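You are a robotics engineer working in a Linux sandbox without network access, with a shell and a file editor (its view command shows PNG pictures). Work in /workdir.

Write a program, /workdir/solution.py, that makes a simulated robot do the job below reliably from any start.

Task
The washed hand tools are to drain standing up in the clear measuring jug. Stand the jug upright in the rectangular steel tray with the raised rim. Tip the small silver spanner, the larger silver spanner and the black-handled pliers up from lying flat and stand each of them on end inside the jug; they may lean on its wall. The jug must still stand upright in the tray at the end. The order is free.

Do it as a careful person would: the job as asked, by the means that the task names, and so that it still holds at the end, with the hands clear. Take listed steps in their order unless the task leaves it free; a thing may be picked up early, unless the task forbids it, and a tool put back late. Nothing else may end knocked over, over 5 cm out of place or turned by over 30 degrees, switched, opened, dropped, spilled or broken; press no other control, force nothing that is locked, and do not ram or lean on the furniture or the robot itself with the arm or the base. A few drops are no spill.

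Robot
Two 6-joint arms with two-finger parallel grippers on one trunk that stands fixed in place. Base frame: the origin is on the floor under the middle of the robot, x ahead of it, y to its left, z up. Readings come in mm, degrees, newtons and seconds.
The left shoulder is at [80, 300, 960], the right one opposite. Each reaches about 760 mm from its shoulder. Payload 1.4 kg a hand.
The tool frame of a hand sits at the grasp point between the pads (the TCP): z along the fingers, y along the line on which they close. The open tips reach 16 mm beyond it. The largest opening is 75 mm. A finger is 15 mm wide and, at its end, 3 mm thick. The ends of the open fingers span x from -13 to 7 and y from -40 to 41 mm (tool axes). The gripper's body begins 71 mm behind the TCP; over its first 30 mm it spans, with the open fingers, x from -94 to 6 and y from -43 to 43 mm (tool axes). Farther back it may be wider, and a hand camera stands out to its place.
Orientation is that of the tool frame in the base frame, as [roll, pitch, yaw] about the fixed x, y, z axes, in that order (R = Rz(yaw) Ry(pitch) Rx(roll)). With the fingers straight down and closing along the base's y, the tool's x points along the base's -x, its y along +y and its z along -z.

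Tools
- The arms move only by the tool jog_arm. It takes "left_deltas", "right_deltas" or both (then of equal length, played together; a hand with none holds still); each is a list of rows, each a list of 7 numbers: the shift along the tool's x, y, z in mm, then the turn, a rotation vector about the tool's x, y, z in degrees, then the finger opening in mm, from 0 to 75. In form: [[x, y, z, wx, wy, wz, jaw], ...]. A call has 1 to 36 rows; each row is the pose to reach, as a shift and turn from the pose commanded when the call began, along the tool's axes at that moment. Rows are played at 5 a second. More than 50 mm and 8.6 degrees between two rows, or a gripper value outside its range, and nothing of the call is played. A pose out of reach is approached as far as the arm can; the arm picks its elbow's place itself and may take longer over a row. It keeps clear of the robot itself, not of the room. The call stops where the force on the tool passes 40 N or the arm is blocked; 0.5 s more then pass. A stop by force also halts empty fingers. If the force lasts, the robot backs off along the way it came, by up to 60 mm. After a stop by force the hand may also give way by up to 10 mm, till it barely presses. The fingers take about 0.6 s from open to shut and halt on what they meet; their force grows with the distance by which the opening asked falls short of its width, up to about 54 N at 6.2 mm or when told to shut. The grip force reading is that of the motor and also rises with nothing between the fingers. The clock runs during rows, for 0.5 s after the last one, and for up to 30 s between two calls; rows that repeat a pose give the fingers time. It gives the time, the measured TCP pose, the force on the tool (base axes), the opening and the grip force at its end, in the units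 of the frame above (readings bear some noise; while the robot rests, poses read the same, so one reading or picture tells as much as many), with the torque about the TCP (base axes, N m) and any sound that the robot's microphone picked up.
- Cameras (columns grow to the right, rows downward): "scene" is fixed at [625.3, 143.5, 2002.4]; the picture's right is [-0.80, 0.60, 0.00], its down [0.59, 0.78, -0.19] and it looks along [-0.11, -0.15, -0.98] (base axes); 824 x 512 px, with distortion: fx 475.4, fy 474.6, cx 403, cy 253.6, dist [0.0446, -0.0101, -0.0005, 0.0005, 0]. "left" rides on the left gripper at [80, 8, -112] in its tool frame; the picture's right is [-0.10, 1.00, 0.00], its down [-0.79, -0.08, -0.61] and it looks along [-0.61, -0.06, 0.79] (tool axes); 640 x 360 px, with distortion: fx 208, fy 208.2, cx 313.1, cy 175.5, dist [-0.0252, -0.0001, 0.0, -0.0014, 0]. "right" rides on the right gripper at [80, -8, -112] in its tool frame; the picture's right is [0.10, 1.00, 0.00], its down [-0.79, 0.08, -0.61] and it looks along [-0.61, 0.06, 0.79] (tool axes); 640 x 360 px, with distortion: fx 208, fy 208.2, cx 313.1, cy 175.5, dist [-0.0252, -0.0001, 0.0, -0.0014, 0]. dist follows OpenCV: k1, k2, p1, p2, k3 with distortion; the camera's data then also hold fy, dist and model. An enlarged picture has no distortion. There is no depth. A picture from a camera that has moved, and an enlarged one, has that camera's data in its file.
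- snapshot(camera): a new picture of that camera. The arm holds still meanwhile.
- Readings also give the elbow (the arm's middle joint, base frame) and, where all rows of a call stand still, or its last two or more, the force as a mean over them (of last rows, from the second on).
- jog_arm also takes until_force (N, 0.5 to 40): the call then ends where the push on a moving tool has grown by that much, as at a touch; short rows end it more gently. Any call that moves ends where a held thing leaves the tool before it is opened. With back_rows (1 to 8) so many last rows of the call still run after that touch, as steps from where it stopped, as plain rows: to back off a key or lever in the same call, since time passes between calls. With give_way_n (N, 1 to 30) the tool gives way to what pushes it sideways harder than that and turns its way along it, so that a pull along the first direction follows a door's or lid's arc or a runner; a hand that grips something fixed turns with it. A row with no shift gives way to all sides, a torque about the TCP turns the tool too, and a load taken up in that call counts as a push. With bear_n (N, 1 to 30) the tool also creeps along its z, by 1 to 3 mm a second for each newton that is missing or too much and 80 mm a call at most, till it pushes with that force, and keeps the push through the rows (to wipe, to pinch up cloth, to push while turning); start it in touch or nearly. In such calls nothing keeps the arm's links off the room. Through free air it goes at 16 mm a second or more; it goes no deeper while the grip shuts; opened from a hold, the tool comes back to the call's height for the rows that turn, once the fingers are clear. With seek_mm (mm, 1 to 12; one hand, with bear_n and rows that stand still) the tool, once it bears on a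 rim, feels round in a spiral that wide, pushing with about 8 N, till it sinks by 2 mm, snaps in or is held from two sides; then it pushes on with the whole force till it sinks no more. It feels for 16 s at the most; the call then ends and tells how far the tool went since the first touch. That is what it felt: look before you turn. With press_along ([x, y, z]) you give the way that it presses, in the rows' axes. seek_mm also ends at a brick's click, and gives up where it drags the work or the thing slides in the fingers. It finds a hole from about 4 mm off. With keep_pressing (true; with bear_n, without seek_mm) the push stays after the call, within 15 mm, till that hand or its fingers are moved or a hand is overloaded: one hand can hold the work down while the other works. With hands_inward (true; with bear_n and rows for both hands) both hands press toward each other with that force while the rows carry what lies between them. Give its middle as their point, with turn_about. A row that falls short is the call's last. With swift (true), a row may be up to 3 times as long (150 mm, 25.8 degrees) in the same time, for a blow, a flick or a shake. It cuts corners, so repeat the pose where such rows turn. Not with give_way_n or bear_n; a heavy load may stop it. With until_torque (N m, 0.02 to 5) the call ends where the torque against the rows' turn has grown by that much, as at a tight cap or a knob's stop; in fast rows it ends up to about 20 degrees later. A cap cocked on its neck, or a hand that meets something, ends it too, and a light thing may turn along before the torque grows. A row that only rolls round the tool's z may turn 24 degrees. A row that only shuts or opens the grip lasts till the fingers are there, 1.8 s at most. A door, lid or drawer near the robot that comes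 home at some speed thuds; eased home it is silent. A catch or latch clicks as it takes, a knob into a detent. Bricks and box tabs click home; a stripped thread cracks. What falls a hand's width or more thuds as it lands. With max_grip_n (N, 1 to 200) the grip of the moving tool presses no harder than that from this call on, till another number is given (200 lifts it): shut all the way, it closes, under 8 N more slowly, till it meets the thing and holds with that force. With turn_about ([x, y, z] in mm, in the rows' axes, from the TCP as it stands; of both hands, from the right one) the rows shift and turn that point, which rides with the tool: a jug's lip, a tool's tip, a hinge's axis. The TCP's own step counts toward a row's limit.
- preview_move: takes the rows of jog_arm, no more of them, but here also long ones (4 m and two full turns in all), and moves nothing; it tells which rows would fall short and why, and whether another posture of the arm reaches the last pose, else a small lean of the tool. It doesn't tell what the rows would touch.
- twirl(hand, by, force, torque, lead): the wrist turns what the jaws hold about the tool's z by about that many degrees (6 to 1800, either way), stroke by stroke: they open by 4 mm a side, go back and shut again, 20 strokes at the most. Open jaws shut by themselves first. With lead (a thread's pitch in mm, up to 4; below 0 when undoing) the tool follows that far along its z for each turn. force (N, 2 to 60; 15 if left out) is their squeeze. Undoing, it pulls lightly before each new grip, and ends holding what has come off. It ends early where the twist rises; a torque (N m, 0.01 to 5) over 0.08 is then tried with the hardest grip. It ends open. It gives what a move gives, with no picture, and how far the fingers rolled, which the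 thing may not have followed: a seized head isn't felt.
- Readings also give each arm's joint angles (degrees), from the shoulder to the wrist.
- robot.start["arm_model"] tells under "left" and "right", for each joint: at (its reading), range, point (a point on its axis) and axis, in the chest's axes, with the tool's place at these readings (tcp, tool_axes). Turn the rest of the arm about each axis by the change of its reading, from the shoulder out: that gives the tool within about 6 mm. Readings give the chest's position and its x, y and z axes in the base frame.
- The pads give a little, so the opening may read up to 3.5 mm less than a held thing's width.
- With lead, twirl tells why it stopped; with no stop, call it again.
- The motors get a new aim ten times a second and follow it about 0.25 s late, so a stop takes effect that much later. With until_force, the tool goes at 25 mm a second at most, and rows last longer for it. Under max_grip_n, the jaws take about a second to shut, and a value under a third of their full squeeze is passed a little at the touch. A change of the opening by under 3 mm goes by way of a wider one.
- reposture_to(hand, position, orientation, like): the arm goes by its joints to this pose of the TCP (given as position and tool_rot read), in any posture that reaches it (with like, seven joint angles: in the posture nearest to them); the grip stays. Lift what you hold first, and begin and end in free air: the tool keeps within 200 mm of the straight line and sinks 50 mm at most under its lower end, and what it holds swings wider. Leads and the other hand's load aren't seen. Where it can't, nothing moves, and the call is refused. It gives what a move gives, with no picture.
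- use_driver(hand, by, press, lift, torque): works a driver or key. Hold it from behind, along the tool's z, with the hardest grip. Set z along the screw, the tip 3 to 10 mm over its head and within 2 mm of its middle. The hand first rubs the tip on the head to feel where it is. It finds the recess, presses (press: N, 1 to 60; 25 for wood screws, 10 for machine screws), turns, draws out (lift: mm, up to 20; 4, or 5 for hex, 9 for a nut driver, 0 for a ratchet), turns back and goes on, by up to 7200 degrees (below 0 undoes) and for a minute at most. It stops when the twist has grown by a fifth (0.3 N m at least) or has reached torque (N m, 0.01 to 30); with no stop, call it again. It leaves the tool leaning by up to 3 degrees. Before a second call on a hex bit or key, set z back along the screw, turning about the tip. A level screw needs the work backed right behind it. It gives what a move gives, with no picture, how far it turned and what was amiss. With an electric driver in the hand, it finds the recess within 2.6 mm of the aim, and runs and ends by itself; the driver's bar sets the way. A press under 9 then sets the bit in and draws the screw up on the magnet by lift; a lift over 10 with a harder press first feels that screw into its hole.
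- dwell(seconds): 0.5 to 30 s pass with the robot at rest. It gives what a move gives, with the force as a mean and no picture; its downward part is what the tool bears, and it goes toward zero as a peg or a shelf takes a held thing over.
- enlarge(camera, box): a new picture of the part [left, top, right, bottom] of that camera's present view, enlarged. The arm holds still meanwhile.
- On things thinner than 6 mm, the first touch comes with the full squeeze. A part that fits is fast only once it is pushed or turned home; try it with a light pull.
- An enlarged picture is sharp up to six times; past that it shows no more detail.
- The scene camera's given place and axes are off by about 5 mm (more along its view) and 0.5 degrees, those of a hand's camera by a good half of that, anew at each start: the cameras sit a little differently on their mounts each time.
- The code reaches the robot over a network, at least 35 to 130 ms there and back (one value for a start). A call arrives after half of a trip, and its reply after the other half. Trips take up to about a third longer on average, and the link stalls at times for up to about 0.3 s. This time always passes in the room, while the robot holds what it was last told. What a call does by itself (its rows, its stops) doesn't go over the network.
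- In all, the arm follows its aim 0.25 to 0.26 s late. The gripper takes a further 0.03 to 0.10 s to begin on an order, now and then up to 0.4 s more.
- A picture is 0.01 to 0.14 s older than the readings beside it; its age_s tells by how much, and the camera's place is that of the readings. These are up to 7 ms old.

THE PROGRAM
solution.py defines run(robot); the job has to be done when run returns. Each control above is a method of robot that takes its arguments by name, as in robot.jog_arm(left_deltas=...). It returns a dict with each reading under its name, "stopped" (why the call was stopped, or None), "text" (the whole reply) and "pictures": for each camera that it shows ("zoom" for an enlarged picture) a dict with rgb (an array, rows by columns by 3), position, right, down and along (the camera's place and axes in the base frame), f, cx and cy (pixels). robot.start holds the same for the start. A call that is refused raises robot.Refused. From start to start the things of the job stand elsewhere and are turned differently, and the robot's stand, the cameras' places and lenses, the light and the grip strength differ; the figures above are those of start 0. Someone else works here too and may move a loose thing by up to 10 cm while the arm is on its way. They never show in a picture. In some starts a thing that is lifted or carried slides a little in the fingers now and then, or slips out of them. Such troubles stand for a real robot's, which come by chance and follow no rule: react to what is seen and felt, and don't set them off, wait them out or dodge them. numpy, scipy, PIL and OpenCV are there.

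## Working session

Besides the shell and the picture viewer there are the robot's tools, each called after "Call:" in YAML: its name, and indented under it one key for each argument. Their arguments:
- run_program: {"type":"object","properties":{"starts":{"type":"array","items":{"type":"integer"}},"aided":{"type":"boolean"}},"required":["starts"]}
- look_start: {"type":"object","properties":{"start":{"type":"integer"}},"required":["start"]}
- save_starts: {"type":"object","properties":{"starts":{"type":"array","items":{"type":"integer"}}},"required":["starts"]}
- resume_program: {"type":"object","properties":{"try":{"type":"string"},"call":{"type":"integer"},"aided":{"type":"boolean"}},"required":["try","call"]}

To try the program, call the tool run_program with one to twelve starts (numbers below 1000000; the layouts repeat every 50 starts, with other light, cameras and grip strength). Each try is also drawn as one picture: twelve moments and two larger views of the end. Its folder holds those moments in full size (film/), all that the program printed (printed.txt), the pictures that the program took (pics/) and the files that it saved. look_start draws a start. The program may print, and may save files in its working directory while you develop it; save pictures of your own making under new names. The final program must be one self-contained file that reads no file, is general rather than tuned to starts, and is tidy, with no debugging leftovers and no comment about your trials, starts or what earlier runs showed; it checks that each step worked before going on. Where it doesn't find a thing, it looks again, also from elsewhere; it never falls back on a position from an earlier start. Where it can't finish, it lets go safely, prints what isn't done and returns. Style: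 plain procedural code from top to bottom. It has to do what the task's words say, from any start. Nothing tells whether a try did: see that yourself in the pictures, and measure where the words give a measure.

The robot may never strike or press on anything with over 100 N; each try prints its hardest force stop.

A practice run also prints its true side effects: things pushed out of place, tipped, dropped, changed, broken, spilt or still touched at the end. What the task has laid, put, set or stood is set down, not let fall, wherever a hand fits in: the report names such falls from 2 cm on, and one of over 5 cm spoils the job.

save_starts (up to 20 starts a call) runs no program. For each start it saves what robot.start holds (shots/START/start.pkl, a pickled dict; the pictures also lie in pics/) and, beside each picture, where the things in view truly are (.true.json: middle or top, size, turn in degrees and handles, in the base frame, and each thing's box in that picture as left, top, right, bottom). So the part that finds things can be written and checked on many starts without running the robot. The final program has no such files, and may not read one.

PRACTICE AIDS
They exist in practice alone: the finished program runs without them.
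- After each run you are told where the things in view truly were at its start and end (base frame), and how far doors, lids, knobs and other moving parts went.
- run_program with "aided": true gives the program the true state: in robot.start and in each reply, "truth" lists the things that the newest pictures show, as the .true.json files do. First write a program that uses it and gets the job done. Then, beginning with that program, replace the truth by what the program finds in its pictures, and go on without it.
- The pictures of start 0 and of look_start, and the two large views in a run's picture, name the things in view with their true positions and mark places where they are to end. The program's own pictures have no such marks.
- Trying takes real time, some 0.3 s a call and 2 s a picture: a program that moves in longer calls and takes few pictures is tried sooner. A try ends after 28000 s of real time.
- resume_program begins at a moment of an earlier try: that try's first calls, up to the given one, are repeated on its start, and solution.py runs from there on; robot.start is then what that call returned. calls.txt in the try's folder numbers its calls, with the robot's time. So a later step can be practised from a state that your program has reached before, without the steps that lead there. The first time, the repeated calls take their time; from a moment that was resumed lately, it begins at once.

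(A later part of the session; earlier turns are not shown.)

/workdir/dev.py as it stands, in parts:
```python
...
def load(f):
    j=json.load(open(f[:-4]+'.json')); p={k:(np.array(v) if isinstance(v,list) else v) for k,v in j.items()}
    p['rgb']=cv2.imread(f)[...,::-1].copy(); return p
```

Call:
run_program:
  starts: [624,625,626,627,628,629,630,631,632,633,634,635]

```text
start 624: the program ran to its end; ended at 505 s after 370 calls; force stops 0; side effects: none; picture: runs/067_start624/film.png
truly, at the start (base frame, mm): measuring jug middle [619.0, -359.0, 972.0], turned 111.0 degrees; drying tray top [536.0, 18.0, 901.0], turned -84.0 degrees; spanner middle [455.0, 350.0, 903.0], turned -72.0 degrees; oil jug top [624.0, -373.0, 904.0], turned 111.0 degrees; spanner middle [530.0, 250.0, 904.0], turned -90.0 degrees; circlip pliers middle [599.0, 289.0, 905.0], turned -98.0 degrees; pliers handle middle [572.0, 312.0, 906.0], turned to -0.0 degrees (shut 0.0, open 14.0); spanners drawer middle [560.0, -400.0, 740.0], slid to 0.0 (shut 0.0, open 400.0); drying tray middle [536.0, 18.0, 909.0], turned -84.0 degrees; bearings drawer middle [560.0, -400.0, 624.0], slid to 0.0 (shut 0.0, open 400.0); inspection cover middle [500.0, 660.0, 904.0], turned -90.0 degrees
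truly, at the end (base frame, mm): measuring jug middle [543.0, 22.0, 976.0], turned 161.0 degrees; drying tray top [536.0, 18.0, 901.0], turned -84.0 degrees; spanner middle [593.0, 5.0, 976.0], turned -32.0 degrees; spanner middle [556.0, -8.0, 989.0], turned 103.0 degrees; circlip pliers middle [558.0, 10.0, 986.0], turned 148.0 degrees; inspection cover middle [500.0, 660.0, 904.0], turned -90.0 degrees; steel tongs middle [516.0, -736.0, 908.0], turned -90.0 degrees
truly, parts that move: pliers handle turns from 0 (shut) to 14 (open) degrees: -0 at the start, -0 to 1.2 on the way, 1.2 at the end; spanners drawer slides from 0 (shut) to 400 (open) mm: 0 at the start, 0 to 0 on the way, 0 at the end; bearings drawer slides from 0 (shut) to 400 (open) mm: 0 at the start, 0 to 0 on the way, 0 at the end; bolted input shaft turns from 0 (shut) to 360 (open) degrees: 0 at the start, 0 to 0 on the way, 0 at the end; bolt shank slides from 0 (shut) to 42 (open) mm: 0 at the start, 0 to 0 on the way, 0 at the end; outer mounting bolt turns from 0 (shut) to 9474 (open) degrees: 0 at the start, 0 to 0 on the way, 0 at the end; gauge lifter slides from 0 (shut) to 20 (open) mm: -0 at the start, -0 to -0 on the way, -0 at the end; inner mounting bolt turns from 0 (shut) to 14283 (open) degrees: 0 at the start, 0 to 0 on the way, 0 at the end
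Looking again: the small spanner slipped out of the fingers.
Looking again: the fingers missed the small spanner.
The jug stands in the tray with all three tools in it.

start 625: the program ran to its end; ended at 486 s after 337 calls; force stops 0; side effects: none; picture: runs/067_start625/film.png
truly, at the start (base frame, mm): measuring jug middle [500.0, -357.0, 972.0], turned 13.0 degrees; drying tray top [561.0, 96.0, 901.0], turned 127.0 degrees; spanner middle [443.0, 448.0, 903.0], turned -98.0 degrees; oil jug top [486.0, -360.0, 904.0], turned 13.0 degrees; spanner middle [530.0, 350.0, 904.0], turned -90.0 degrees; circlip pliers middle [605.0, 354.0, 905.0], turned -99.0 degrees; pliers handle middle [578.0, 377.0, 906.0], turned to -0.0 degrees (shut 0.0, open 14.0); steel tongs middle [516.0, -636.0, 908.0], turned -90.0 degrees; drying tray middle [561.0, 96.0, 909.0], turned 127.0 degrees; spanners drawer middle [560.0, -300.0, 740.0], slid to 0.0 (shut 0.0, open 400.0); bearings drawer middle [560.0, -300.0, 624.0], slid to 0.0 (shut 0.0, open 400.0); steel parts dish middle [730.0, -480.0, 921.0], turned -90.0 degrees
truly, at the end (base frame, mm): measuring jug middle [585.0, 96.0, 976.0], turned 12.0 degrees; drying tray top [561.0, 96.0, 901.0], turned 127.0 degrees; spanner middle [607.0, 89.0, 977.0], turned -8.0 degrees; spanner middle [589.0, 80.0, 988.0], turned -58.0 degrees; circlip pliers middle [568.0, 86.0, 989.0], turned 158.0 degrees; steel tongs middle [516.0, -636.0, 908.0], turned -90.0 degrees; inspection cover middle [500.0, 760.0, 904.0], turned -90.0 degrees
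truly, parts that move: pliers handle turns from 0 (shut) to 14 (open) degrees: -0 at the start, -0 to 2.6 on the way, -0 at the end; spanners drawer slides from 0 (shut) to 400 (open) mm: 0 at the start, 0 to 0 on the way, 0 at the end; bearings drawer slides from 0 (shut) to 400 (open) mm: 0 at the start, 0 to 0 on the way, 0 at the end; bolted input shaft turns from 0 (shut) to 360 (open) degrees: 0 at the start, 0 to 0 on the way, 0 at the end; heater dial turns from 0 (shut) to 90 (open) degrees: 0 at the start, 0 to 0 on the way, 0 at the end; inner mounting bolt turns from 0 (shut) to 14283 (open) degrees: 0 at the start, 0 to 0 on the way, 0 at the end; bolt shank slides from 0 (shut) to 63 (open) mm: 0 at the start, 0 to 0 on the way, 0 at the end; gauge lifter slides from 0 (shut) to 20 (open) mm: -0 at the start, -0 to -0 on the way, -0 at the end
The jug stands in the tray with all three tools in it.

start 626: the program ran to its end; ended at 800 s after 522 calls; force stops 0; side effects: none; picture: runs/067_start626/film.png
truly, at the start (base frame, mm): measuring jug middle [530.0, -256.0, 972.0], turned -87.0 degrees; drying tray top [625.0, 58.0, 901.0], turned 63.0 degrees; spanner middle [560.0, 370.0, 903.0], turned -117.0 degrees; oil jug top [529.0, -241.0, 904.0], turned -87.0 degrees; spanner middle [630.0, 350.0, 904.0], turned -90.0 degrees; circlip pliers middle [700.0, 350.0, 905.0], turned -90.0 degrees; pliers handle middle [670.0, 369.0, 906.0], turned to -0.0 degrees (shut 0.0, open 14.0); drying tray middle [625.0, 58.0, 909.0], turned 63.0 degrees; spanners drawer middle [660.0, -300.0, 740.0], slid to 0.0 (shut 0.0, open 400.0); bearings drawer middle [660.0, -300.0, 624.0], slid to 0.0 (shut 0.0, open 400.0)
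truly, at the end (base frame, mm): measuring jug middle [600.0, 36.0, 976.0], turned -97.0 degrees; drying tray top [625.0, 58.0, 901.0], turned 63.0 degrees; spanner middle [634.0, 46.0, 976.0], turned -8.0 degrees; spanner middle [614.0, 50.0, 983.0], turned -49.0 degrees; circlip pliers middle [596.0, 37.0, 988.0], turned 154.0 degrees
truly, parts that move: pliers handle turns from 0 (shut) to 14 (open) degrees: -0 at the start, -0 to 7.6 on the way, 0.8 at the end; spanners drawer slides from 0 (shut) to 400 (open) mm: 0 at the start, 0 to 0 on the way, 0 at the end; bearings drawer slides from 0 (shut) to 400 (open) mm: 0 at the start, 0 to 0 on the way, 0 at the end; bolted input shaft turns from 0 (shut) to 360 (open) degrees: 0 at the start, 0 to 0 on the way, 0 at the end; inner mounting bolt turns from 0 (shut) to 14283 (open) degrees: 0 at the start, 0 to 0 on the way, 0 at the end; bolt shank slides from 0 (shut) to 63 (open) mm: 0 at the start, 0 to 0 on the way, 0 at the end
Looking again: the small spanner slipped out of the fingers.
Looking again: the pliers did not show under the hand.
Looking again: the jug is no longer where it was seen.
Looking again: the pliers slipped out of the fingers.
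Looking again: the pliers did not show under the hand.
The jug stands in the tray with all three tools in it.

start 627: the program ran to its end; ended at 530 s after 340 calls; force stops 0; side effects: none; picture: runs/067_start627/film.png
truly, at the start (base frame, mm): measuring jug middle [468.0, -346.0, 972.0], turned -172.0 degrees; drying tray top [481.0, -97.0, 901.0], turned 8.0 degrees; spanner middle [433.0, 158.0, 903.0], turned 118.0 degrees; oil jug top [482.0, -344.0, 904.0], turned -172.0 degrees; spanner middle [530.0, 250.0, 904.0], turned -90.0 degrees; circlip pliers middle [600.0, 250.0, 905.0], turned -90.0 degrees; pliers handle middle [570.0, 269.0, 906.0], turned to -0.0 degrees (shut 0.0, open 14.0); steel tongs middle [516.0, -736.0, 908.0], turned -90.0 degrees; spanners drawer middle [560.0, -400.0, 740.0], slid to 0.0 (shut 0.0, open 400.0); bearings drawer middle [560.0, -400.0, 624.0], slid to 0.0 (shut 0.0, open 400.0); inspection cover middle [500.0, 660.0, 904.0], turned -90.0 degrees; steel parts dish middle [730.0, -580.0, 921.0], turned -90.0 degrees; drying tray middle [481.0, -97.0, 909.0], turned 8.0 degrees; heater dial middle [605.0, -868.0, 936.0], turned to 0.0 degrees (shut 0.0, open 90.0)
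truly, at the end (base frame, mm): measuring jug middle [479.0, -114.0, 976.0], turned -118.0 degrees; drying tray top [481.0, -97.0, 901.0], turned 8.0 degrees; spanner middle [518.0, -119.0, 977.0], turned -22.0 degrees; oil jug top [486.0, -101.0, 908.0], turned -118.0 degrees; spanner middle [463.0, -115.0, 989.0], turned 70.0 degrees; circlip pliers middle [509.0, -125.0, 998.0], turned 166.0 degrees; inspection cover middle [500.0, 660.0, 904.0], turned -90.0 degrees
truly, parts that move: pliers handle turns from 0 (shut) to 14 (open) degrees: -0 at the start, -0 to -0 on the way, -0 at the end; spanners drawer slides from 0 (shut) to 400 (open) mm: 0 at the start, 0 to 0 on the way, 0 at the end; bearings drawer slides from 0 (shut) to 400 (open) mm: 0 at the start, 0 to 0 on the way, 0 at the end; heater dial turns from 0 (shut) to 90 (open) degrees: 0 at the start, 0 to 0 on the way, 0 at the end; bolted input shaft turns from 0 (shut) to 360 (open) degrees: 0 at the start, 0 to 0 on the way, 0 at the end; bolt shank slides from 0 (shut) to 63 (open) mm: 0 at the start, 0 to 0 on the way, 0 at the end; inner mounting bolt turns from 0 (shut) to 14283 (open) degrees: 0 at the start, 0 to 0 on the way, 0 at the end
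Looking again: the small spanner did not show under the hand.
The jug stands in the tray with all three tools in it.

start 628: the program ran to its end; ended at 387 s after 264 calls; force stops 0; side effects: none; picture: runs/067_start628/film.png
truly, at the start (base frame, mm): measuring jug middle [597.0, -146.0, 972.0], turned -143.0 degrees; drying tray top [475.0, 143.0, 901.0], turned 95.0 degrees; spanner middle [436.0, 445.0, 903.0], turned -36.0 degrees; oil jug top [609.0, -137.0, 904.0], turned -143.0 degrees; spanner middle [530.0, 400.0, 904.0], turned -90.0 degrees; circlip pliers middle [631.0, 394.0, 905.0], turned 71.0 degrees; drying tray middle [475.0, 143.0, 909.0], turned 95.0 degrees; spanners drawer middle [560.0, -250.0, 740.0], slid to 0.0 (shut 0.0, open 400.0); steel tongs middle [516.0, -586.0, 908.0], turned -90.0 degrees; pliers handle middle [654.0, 367.0, 906.0], turned to -0.0 degrees (shut 0.0, open 14.0); bearings drawer middle [560.0, -250.0, 624.0], slid to 0.0 (shut 0.0, open 400.0); neutral switch middle [739.0, 204.0, 910.0], turned -135.0 degrees; steel parts dish middle [730.0, -430.0, 921.0], turned -90.0 degrees
truly, at the end (base frame, mm): measuring jug middle [476.0, 125.0, 976.0], turned -92.0 degrees; drying tray top [475.0, 143.0, 901.0], turned 95.0 degrees; spanner middle [507.0, 152.0, 976.0], turned -159.0 degrees; spanner middle [493.0, 130.0, 987.0], turned -43.0 degrees; circlip pliers middle [483.0, 135.0, 986.0], turned -149.0 degrees; steel tongs middle [516.0, -586.0, 908.0], turned -90.0 degrees
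truly, parts that move: spanners drawer slides from 0 (shut) to 400 (open) mm: 0 at the start, 0 to 0 on the way, 0 at the end; pliers handle turns from 0 (shut) to 14 (open) degrees: -0 at the start, -0 to -0 on the way, 0 at the end; bearings drawer slides from 0 (shut) to 400 (open) mm: 0 at the start, 0 to 0 on the way, 0 at the end; bolted input shaft turns from 0 (shut) to 360 (open) degrees: 0 at the start, 0 to 0 on the way, 0 at the end; bolt shank slides from 0 (shut) to 63 (open) mm: 0 at the start, 0 to 0 on the way, 0 at the end; inner mounting bolt turns from 0 (shut) to 14283 (open) degrees: 0 at the start, 0 to 0 on the way, 0 at the end
The jug stands in the tray with all three tools in it.

start 629: the program ran to its end; ended at 570 s after 398 calls; force stops 0; side effects: none; picture: runs/067_start629/film.png
truly, at the start (base frame, mm): measuring jug middle [612.0, -339.0, 972.0], turned 179.0 degrees; drying tray top [599.0, 94.0, 901.0], turned 124.0 degrees; spanner middle [505.0, 339.0, 903.0], turned -81.0 degrees; oil jug top [627.0, -339.0, 904.0], turned 179.0 degrees; spanner middle [630.0, 350.0, 904.0], turned -90.0 degrees; circlip pliers middle [707.0, 448.0, 905.0], turned 95.0 degrees; drying tray middle [599.0, 94.0, 909.0], turned 124.0 degrees; pliers handle middle [739.0, 432.0, 906.0], turned to -0.0 degrees (shut 0.0, open 14.0); spanners drawer middle [660.0, -300.0, 740.0], slid to 0.0 (shut 0.0, open 400.0); cross screwdriver middle [680.0, -430.0, 730.0], turned -90.0 degrees; bearings drawer middle [660.0, -300.0, 624.0], slid to 0.0 (shut 0.0, open 400.0)
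truly, at the end (base frame, mm): measuring jug middle [600.0, 75.0, 976.0], turned -88.0 degrees; spanner middle [635.0, 88.0, 977.0], turned -162.0 degrees; oil jug top [599.0, 90.0, 908.0], turned -88.0 degrees; spanner middle [608.0, 90.0, 983.0], turned -53.0 degrees; circlip pliers middle [605.0, 102.0, 987.0], turned 164.0 degrees
truly, parts that move: pliers handle turns from 0 (shut) to 14 (open) degrees: -0 at the start, -0 to 5.4 on the way, 1.4 at the end; spanners drawer slides from 0 (shut) to 400 (open) mm: 0 at the start, 0 to 0 on the way, 0 at the end; bearings drawer slides from 0 (shut) to 400 (open) mm: 0 at the start, 0 to 0 on the way, 0 at the end; bolted input shaft turns from 0 (shut) to 360 (open) degrees: 0 at the start, 0 to 0 on the way, 0 at the end; bolt shank slides from 0 (shut) to 42 (open) mm: 0 at the start, 0 to 0 on the way, 0 at the end; outer mounting bolt turns from 0 (shut) to 9474 (open) degrees: 0 at the start, 0 to 0 on the way, 0 at the end; inner mounting bolt turns from 0 (shut) to 14283 (open) degrees: 0 at the start, 0 to 0 on the way, 0 at the end
Looking again: the pliers slipped out of the fingers.
Looking again: the pliers slipped out of the fingers.
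The jug stands in the tray with all three tools in it.

start 630: the program ran to its end; ended at 634 s after 420 calls; force stops 0; side effects: none; picture: runs/067_start630/film.png
truly, at the start (base frame, mm): measuring jug middle [551.0, -262.0, 972.0], turned -70.0 degrees; drying tray top [510.0, 0.0, 901.0], turned 153.0 degrees; spanner middle [428.0, 385.0, 903.0], turned -134.0 degrees; spanner middle [543.0, 279.0, 904.0], turned -92.0 degrees; circlip pliers middle [600.0, 350.0, 905.0], turned -90.0 degrees; pliers handle middle [570.0, 369.0, 906.0], turned to -0.0 degrees (shut 0.0, open 14.0); spanners drawer middle [560.0, -300.0, 740.0], slid to 0.0 (shut 0.0, open 400.0); drying tray middle [510.0, 0.0, 909.0], turned 153.0 degrees; bearings drawer middle [560.0, -300.0, 624.0], slid to 0.0 (shut 0.0, open 400.0); steel tongs middle [516.0, -636.0, 908.0], turned -90.0 degrees
truly, at the end (base frame, mm): measuring jug middle [523.0, -19.0, 976.0], turned -58.0 degrees; spanner middle [547.0, -22.0, 977.0], turned -23.0 degrees; spanner middle [518.0, -33.0, 989.0], turned 106.0 degrees; circlip pliers middle [517.0, -12.0, 986.0], turned 156.0 degrees; steel tongs middle [516.0, -636.0, 908.0], turned -90.0 degrees
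truly, parts that move: pliers handle turns from 0 (shut) to 14 (open) degrees: -0 at the start, -0 to 1.5 on the way, -0 at the end; spanners drawer slides from 0 (shut) to 400 (open) mm: 0 at the start, 0 to 0 on the way, 0 at the end; bearings drawer slides from 0 (shut) to 400 (open) mm: 0 at the start, 0 to 0 on the way, 0 at the end; bolted input shaft turns from 0 (shut) to 360 (open) degrees: 0 at the start, 0 to 0 on the way, 0 at the end; bolt shank slides from 0 (shut) to 42 (open) mm: 0 at the start, 0 to 0 on the way, 0 at the end; outer mounting bolt turns from 0 (shut) to 9474 (open) degrees: 0 at the start, 0 to 0 on the way, 0 at the end; bolt shank slides from 0 (shut) to 63 (open) mm: 0 at the start, 0 to 0 on the way, 0 at the end; inner mounting bolt turns from 0 (shut) to 14283 (open) degrees: 0 at the start, 0 to 0 on the way, 0 at the end
Looking again: the large spanner slipped out of the fingers.
Looking again: the pliers slipped out of the fingers.
The jug stands in the tray with all three tools in it.

start 631: the program ran to its end; ended at 556 s after 373 calls; force stops 0; side effects: none; picture: runs/067_start631/film.png
truly, at the start (base frame, mm): measuring jug middle [552.0, -293.0, 972.0], turned -37.0 degrees; drying tray top [602.0, 99.0, 901.0], turned 135.0 degrees; spanner middle [539.0, 352.0, 903.0], turned 50.0 degrees; spanner middle [622.0, 391.0, 904.0], turned 89.0 degrees; circlip pliers middle [698.0, 399.0, 905.0], turned -84.0 degrees; drying tray middle [602.0, 99.0, 909.0], turned 135.0 degrees; pliers handle middle [666.0, 414.0, 906.0], turned to -0.0 degrees (shut 0.0, open 14.0); spanners drawer middle [660.0, -300.0, 740.0], slid to 0.0 (shut 0.0, open 400.0); bearings drawer middle [660.0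, -300.0, 624.0], slid to 0.0 (shut 0.0, open 400.0)
truly, at the end (base frame, mm): measuring jug middle [623.0, 82.0, 976.0], turned -32.0 degrees; spanner middle [640.0, 72.0, 977.0], turned 137.0 degrees; oil jug top [610.0, 89.0, 908.0], turned -32.0 degrees; spanner middle [625.0, 68.0, 989.0], turned 131.0 degrees; circlip pliers middle [607.0, 80.0, 986.0], turned 139.0 degrees
truly, parts that move: pliers handle turns from 0 (shut) to 14 (open) degrees: -0 at the start, -0 to 0.3 on the way, -0 at the end; spanners drawer slides from 0 (shut) to 400 (open) mm: 0 at the start, 0 to 0 on the way, 0 at the end; bearings drawer slides from 0 (shut) to 400 (open) mm: 0 at the start, 0 to 0 on the way, 0 at the end; bolted input shaft turns from 0 (shut) to 360 (open) degrees: 0 at the start, 0 to 0 on the way, 0 at the end; inner mounting bolt turns from 0 (shut) to 14283 (open) degrees: 0 at the start, 0 to 0 on the way, 0 at the end
Looking again: the pliers slipped out of the fingers.
The jug stands in the tray with all three tools in it.

start 632: the program ran to its end; ended at 507 s after 350 calls; force stops 0; side effects: none; picture: runs/067_start632/film.png
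truly, at the start (base frame, mm): measuring jug middle [561.0, -378.0, 972.0], turned -2.0 degrees; drying tray top [576.0, 55.0, 901.0], turned 15.0 degrees; spanner middle [521.0, 294.0, 903.0], turned -92.0 degrees; oil jug top [546.0, -377.0, 904.0], turned -2.0 degrees; spanner middle [615.0, 335.0, 904.0], turned -96.0 degrees; circlip pliers middle [717.0, 337.0, 905.0], turned 68.0 degrees; drying tray middle [576.0, 55.0, 909.0], turned 15.0 degrees; pliers handle middle [738.0, 309.0, 906.0], turned to -0.0 degrees (shut 0.0, open 14.0); spanners drawer middle [660.0, -300.0, 740.0], slid to 0.0 (shut 0.0, open 400.0); bearings drawer middle [660.0, -300.0, 624.0], slid to 0.0 (shut 0.0, open 400.0)
truly, at the end (base frame, mm): measuring jug middle [601.0, 51.0, 976.0], turned -13.0 degrees; drying tray top [576.0, 55.0, 901.0], turned 15.0 degrees; spanner middle [621.0, 47.0, 977.0], turned 164.0 degrees; oil jug top [587.0, 55.0, 908.0], turned -13.0 degrees; spanner middle [603.0, 41.0, 987.0], turned -71.0 degrees; circlip pliers middle [585.0, 45.0, 989.0], turned 171.0 degrees
truly, parts that move: pliers handle turns from 0 (shut) to 14 (open) degrees: -0 at the start, -0 to 6.5 on the way, 1.7 at the end; spanners drawer slides from 0 (shut) to 400 (open) mm: 0 at the start, 0 to 0 on the way, 0 at the end; bearings drawer slides from 0 (shut) to 400 (open) mm: 0 at the start, 0 to 0 on the way, 0 at the end; bolted input shaft turns from 0 (shut) to 360 (open) degrees: 0 at the start, 0 to 0 on the way, 0 at the end; heater dial turns from 0 (shut) to 90 (open) degrees: 0 at the start, 0 to 0 on the way, 0 at the end; inner mounting bolt turns from 0 (shut) to 14283 (open) degrees: 0 at the start, 0 to 0 on the way, 0 at the end; bolt shank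 slides from 0 (shut) to 63 (open) mm: 0 at the start, 0 to 0 on the way, 0 at the end
The jug stands in the tray with all three tools in it.

start 633: the program ran to its end; ended at 442 s after 299 calls; force stops 0; side effects: none; picture: runs/067_start633/film.png
truly, at the start (base frame, mm): measuring jug middle [606.0, -158.0, 972.0], turned -85.0 degrees; drying tray top [505.0, 107.0, 901.0], turned -60.0 degrees; spanner middle [407.0, 489.0, 903.0], turned 64.0 degrees; oil jug top [605.0, -143.0, 904.0], turned -85.0 degrees; spanner middle [505.0, 426.0, 904.0], turned -91.0 degrees; circlip pliers middle [588.0, 496.0, 905.0], turned 80.0 degrees; drying tray middle [505.0, 107.0, 909.0], turned -60.0 degrees; spanners drawer middle [560.0, -250.0, 740.0], slid to 0.0 (shut 0.0, open 400.0); steel tongs middle [516.0, -586.0, 908.0], turned -90.0 degrees; pliers handle middle [614.0, 472.0, 906.0], turned to -0.0 degrees (shut 0.0, open 14.0); bearings drawer middle [560.0, -250.0, 624.0], slid to 0.0 (shut 0.0, open 400.0); steel parts dish middle [730.0, -430.0, 921.0], turned -90.0 degrees; neutral switch middle [739.0, 204.0, 910.0], turned -135.0 degrees
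truly, at the end (base frame, mm): measuring jug middle [508.0, 91.0, 976.0], turned -92.0 degrees; spanner middle [532.0, 122.0, 975.0], turned -145.0 degrees; spanner middle [522.0, 68.0, 993.0], turned -72.0 degrees; circlip pliers middle [514.0, 98.0, 986.0], turned -167.0 degrees; steel tongs middle [516.0, -586.0, 908.0], turned -90.0 degrees
truly, parts that move: spanners drawer slides from 0 (shut) to 400 (open) mm: 0 at the start, 0 to 0 on the way, 0 at the end; pliers handle turns from 0 (shut) to 14 (open) degrees: -0 at the start, -0 to -0 on the way, -0 at the end; bearings drawer slides from 0 (shut) to 400 (open) mm: 0 at the start, 0 to 0 on the way, 0 at the end; bolted input shaft turns from 0 (shut) to 360 (open) degrees: 0 at the start, 0 to 0 on the way, 0 at the end; bolt shank slides from 0 (shut) to 63 (open) mm: 0 at the start, 0 to 0 on the way, 0 at the end; heater dial turns from 0 (shut) to 90 (open) degrees: 0 at the start, 0 to 0 on the way, 0 at the end; inner mounting bolt turns from 0 (shut) to 14283 (open) degrees: 0 at the start, 0 to 0 on the way, 0 at the end
The jug stands in the tray with all three tools in it.

start 634: the program ran to its end; ended at 454 s after 289 calls; force stops 0; side effects: none; picture: runs/067_start634/film.png
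truly, at the start (base frame, mm): measuring jug middle [567.0, -262.0, 972.0], turned 170.0 degrees; drying tray top [511.0, 111.0, 901.0], turned 24.0 degrees; spanner middle [415.0, 457.0, 903.0], turned 109.0 degrees; oil jug top [581.0, -264.0, 904.0], turned 170.0 degrees; spanner middle [507.0, 377.0, 904.0], turned 84.0 degrees; circlip pliers middle [604.0, 414.0, 905.0], turned 83.0 degrees; drying tray middle [511.0, 111.0, 909.0], turned 24.0 degrees; spanners drawer middle [560.0, -300.0, 740.0], slid to 0.0 (shut 0.0, open 400.0); pliers handle middle [632.0, 392.0, 906.0], turned to -0.0 degrees (shut 0.0, open 14.0); bearings drawer middle [560.0, -300.0, 624.0], slid to 0.0 (shut 0.0, open 400.0); steel tongs middle [516.0, -636.0, 908.0], turned -90.0 degrees
truly, at the end (base frame, mm): measuring jug middle [484.0, 91.0, 976.0], turned -74.0 degrees; drying tray top [511.0, 111.0, 901.0], turned 24.0 degrees; spanner middle [513.0, 113.0, 977.0], turned -170.0 degrees; spanner middle [480.0, 65.0, 993.0], turned 98.0 degrees; circlip pliers middle [487.0, 90.0, 988.0], turned -157.0 degrees; steel tongs middle [516.0, -636.0, 908.0], turned -90.0 degrees; inspection cover middle [500.0, 760.0, 904.0], turned -90.0 degrees
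truly, parts that move: spanners drawer slides from 0 (shut) to 400 (open) mm: 0 at the start, 0 to 0 on the way, 0 at the end; pliers handle turns from 0 (shut) to 14 (open) degrees: -0 at the start, -0 to -0 on the way, 0 at the end; bearings drawer slides from 0 (shut) to 400 (open) mm: 0 at the start, 0 to 0 on the way, 0 at the end; bolted input shaft turns from 0 (shut) to 360 (open) degrees: 0 at the start, 0 to 0 on the way, 0 at the end; bolt shank slides from 0 (shut) to 63 (open) mm: 0 at the start, 0 to 0 on the way, 0 at the end; inner mounting bolt turns from 0 (shut) to 14283 (open) degrees: 0 at the start, 0 to 0 on the way, 0 at the end; heater dial turns from 0 (shut) to 90 (open) degrees: 0 at the start, 0 to 0 on the way, 0 at the end
Looking again: the small spanner did not show under the hand.
The jug stands in the tray with all three tools in it.

start 635: the program ran to its end; ended at 416 s after 276 calls; force stops 0; side effects: none; picture: runs/067_start635/film.png
truly, at the start (base frame, mm): measuring jug middle [557.0, -274.0, 972.0], turned -39.0 degrees; drying tray top [512.0, 13.0, 901.0], turned -93.0 degrees; spanner middle [390.0, 276.0, 903.0], turned 110.0 degrees; oil jug top [546.0, -265.0, 904.0], turned -39.0 degrees; spanner middle [480.0, 300.0, 904.0], turned -90.0 degrees; circlip pliers middle [576.0, 283.0, 905.0], turned 80.0 degrees; pliers handle middle [602.0, 259.0, 906.0], turned to -0.0 degrees (shut 0.0, open 14.0); steel tongs middle [466.0, -686.0, 908.0], turned -90.0 degrees; drying tray middle [512.0, 13.0, 909.0], turned -93.0 degrees; spanners drawer middle [510.0, -350.0, 740.0], slid to 0.0 (shut 0.0, open 400.0); neutral switch middle [689.0, 104.0, 910.0], turned -135.0 degrees
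truly, at the end (base frame, mm): measuring jug middle [524.0, -3.0, 976.0], turned -52.0 degrees; spanner middle [549.0, -4.0, 977.0], turned -13.0 degrees; spanner middle [532.0, -13.0, 990.0], turned -70.0 degrees; circlip pliers middle [514.0, -6.0, 989.0], turned 180.0 degrees; steel tongs middle [466.0, -686.0, 908.0], turned -90.0 degrees
truly, parts that move: pliers handle turns from 0 (shut) to 14 (open) degrees: -0 at the start, -0 to 0.8 on the way, 0.8 at the end; spanners drawer slides from 0 (shut) to 400 (open) mm: 0 at the start, 0 to 0 on the way, 0 at the end; bolted input shaft turns from 0 (shut) to 360 (open) degrees: 0 at the start, 0 to 0 on the way, 0 at the end; bolt shank slides from 0 (shut) to 42 (open) mm: 0 at the start, 0 to 0 on the way, 0 at the end; outer mounting bolt turns from 0 (shut) to 9474 (open) degrees: 0 at the start, 0 to 0 on the way, 0 at the end; bolt shank slides from 0 (shut) to 63 (open) mm: 0 at the start, 0 to 0 on the way, 0 at the end; inner mounting bolt turns from 0 (shut) to 14283 (open) degrees: 0 at the start, 0 to 0 on the way, 0 at the end
Looking again: the jug is no longer where it was seen.
The jug stands in the tray with all three tools in it.
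```

```bash
cd /workdir; cmp solution.py keep/solution_v11.py && echo same; cat t_seqpics.py; ls runs/067_start624 runs/067_start624/film; python - <<'EOF'
import glob
from PIL import Image, ImageDraw
W,H=400,250
out=Image.new('RGB',(W*4,H*3))
for i,s in enumerate(range(624,636)):
    f=sorted(glob.glob(f'/workdir/runs/067_start{s}/pics/*_zoom.png'))
    import json
    # last zoom of the jug: second or so from the end
    im=None
    for g in f[::-1][:4]:
        d=json.load(open(g[:-4]+'.json'))
        im=im or g
    a=Image.open(im).convert('RGB').resize((W,H)); ImageDraw.Draw(a).text((4,4),f'{s} {im.split("/")[-1]}',fill=(255,0,255)); out.paste(a,(W*(i%4),H*(i//4)))
out.save('/workdir/pics/ends.png')
EOF
```

```text
same
import glob,json,sys
from PIL import Image, ImageDraw
import numpy as np
def jugzooms(r):
    js=sorted(glob.glob(r+'/pics/*zoom.json'))
    last=json.load(open(js[-1]))
    o=[]
    for z in js:
        d=json.load(open(z))
        if abs(d['f']-last['f'])<0.02*last['f'] and abs(d['cx']-last['cx'])<60 and abs(d['cy']-last['cy'])<60: o.append(z[:-5]+'.png')
    return o
if __name__=='__main__':
    runs=sys.argv[1:]
    W=250; N=7
    out=Image.new('RGB',(W*N,W*len(runs)))
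    for j,r in enumerate(runs):
        zs=jugzooms('runs/'+r); print(r,[z.split('/')[-1][:3] for z in zs])
        zs=zs[-N:]
        for i,z in enumerate(zs):
            im=Image.open(z).convert('RGB'); w,h=im.size; s=int(h*0.8)
            im=im.crop(((w-s)//2,(h-s)//2,(w+s)//2,(h+s)//2)).resize((W,W)); ImageDraw.Draw(im).text((4,4),r[4:]+' '+z.split('/')[-1][:3],fill=(255,255,0))
            out.paste(im,(W*i,W*j))
    out.save('pics/seq.png')
runs/067_start624:
calls.txt
film
film.png
pics
printed.txt
solution.py

runs/067_start624/film:
00_0s.png
01_34s.png
02_60s.png
03_91s.png
04_119s.png
05_142s.png
06_188s.png
07_224s.png
08_288s.png
09_357s.png
10_417s.png
11_505s.png
```

View /workdir/pics/ends.png

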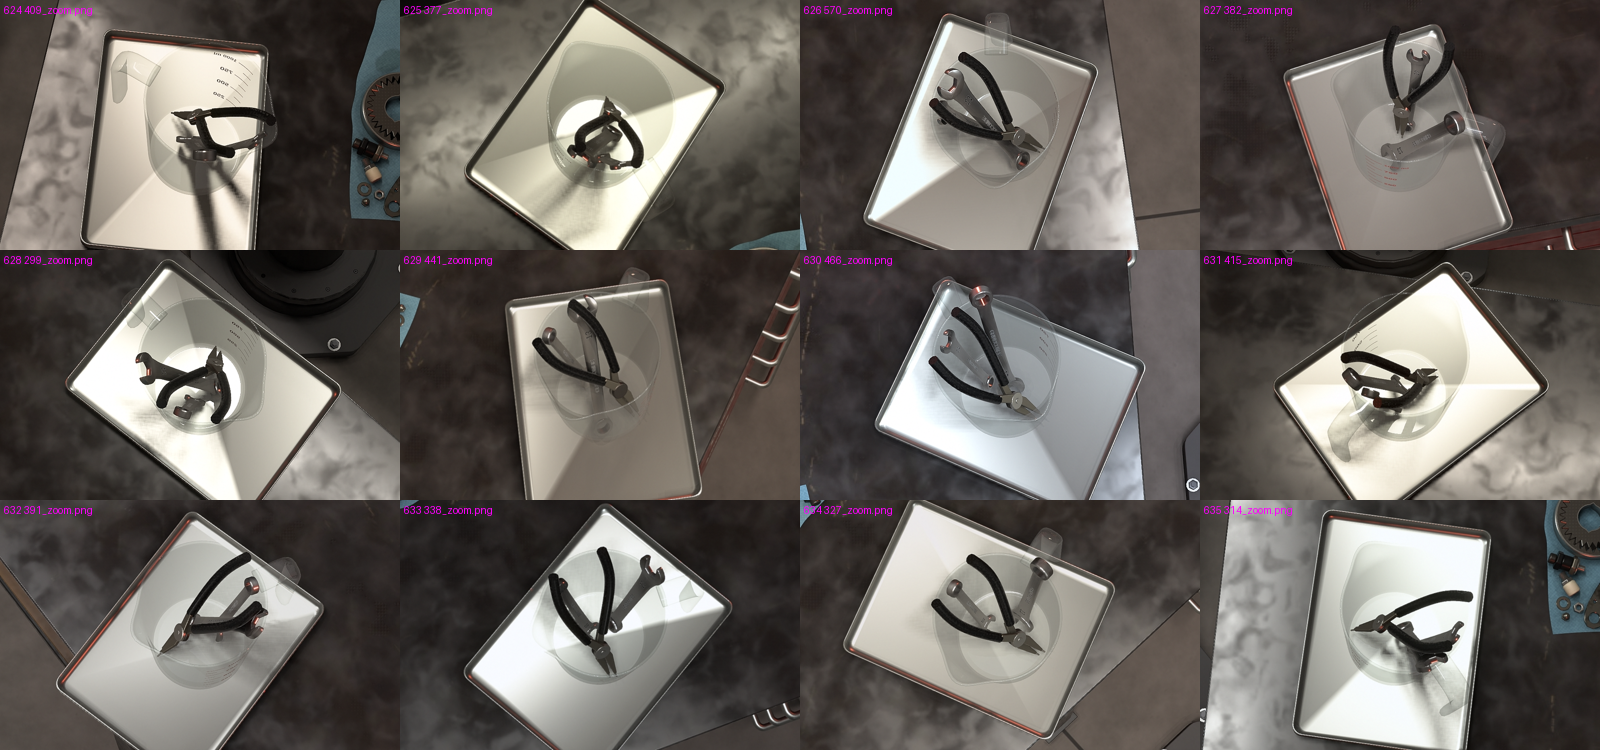

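```bash
cd /workdir; python - <<'EOF'
import ast,re
s=open('solution.py').read(); t=ast.parse(s)
names=[n.name for n in t.body if isinstance(n,ast.FunctionDef)]+[x.id for n in t.body if isinstance(n,ast.Assign) for tg in n.targets for x in ast.walk(tg) if isinstance(x,ast.Name)]
print('unused:',[n for n in names if len(re.findall(r'\b'+n+r'\b',s))<2])
print('dups:',{n for n in names if names.count(n)>1})
print(len(s.split('\n')),'lines; longest',max(map(len,s.split('\n'))))
EOF
grep -nE "open\(|truth|pickle|imwrite|\.save\(|import " solution.py; grep -n "print(" solution.py; grep -n "#" solution.py | grep -v -- "-----"
```

```text
unused: []
dups: set()
1780 lines; longest 120
6:import cv2
7:import numpy as np
8:from scipy.fft import fft2, ifft2, next_fast_len
9:from scipy.ndimage import map_coordinates
10:from scipy.optimize import minimize
11:from scipy.spatial import cKDTree
12:from scipy.spatial.transform import Rotation
1748:            print(f"The {arm['hand']} hand's place is known only roughly.")
1756:            print(f"Looking again: {trouble}.")
1773:        print(f"A move was refused: {refusal}")
1777:        print(f"Not done: {point}.")
1779:        print("The jug stands in the tray with all three tools in it.")
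1205:# Places to grip a tool: x, y, the direction toward the end that is to go down, and a merit.
1213:# A spanner's round ends can be gripped askew, where nothing else is left to grip.
1219:# A tool whose foot is too near the wall that it leans on slides round; one whose foot is too far from it slides down.
1223:# Ways to rake ever farther tools: the gap behind the tool, whether the fingers ride on it, and their leans.
```

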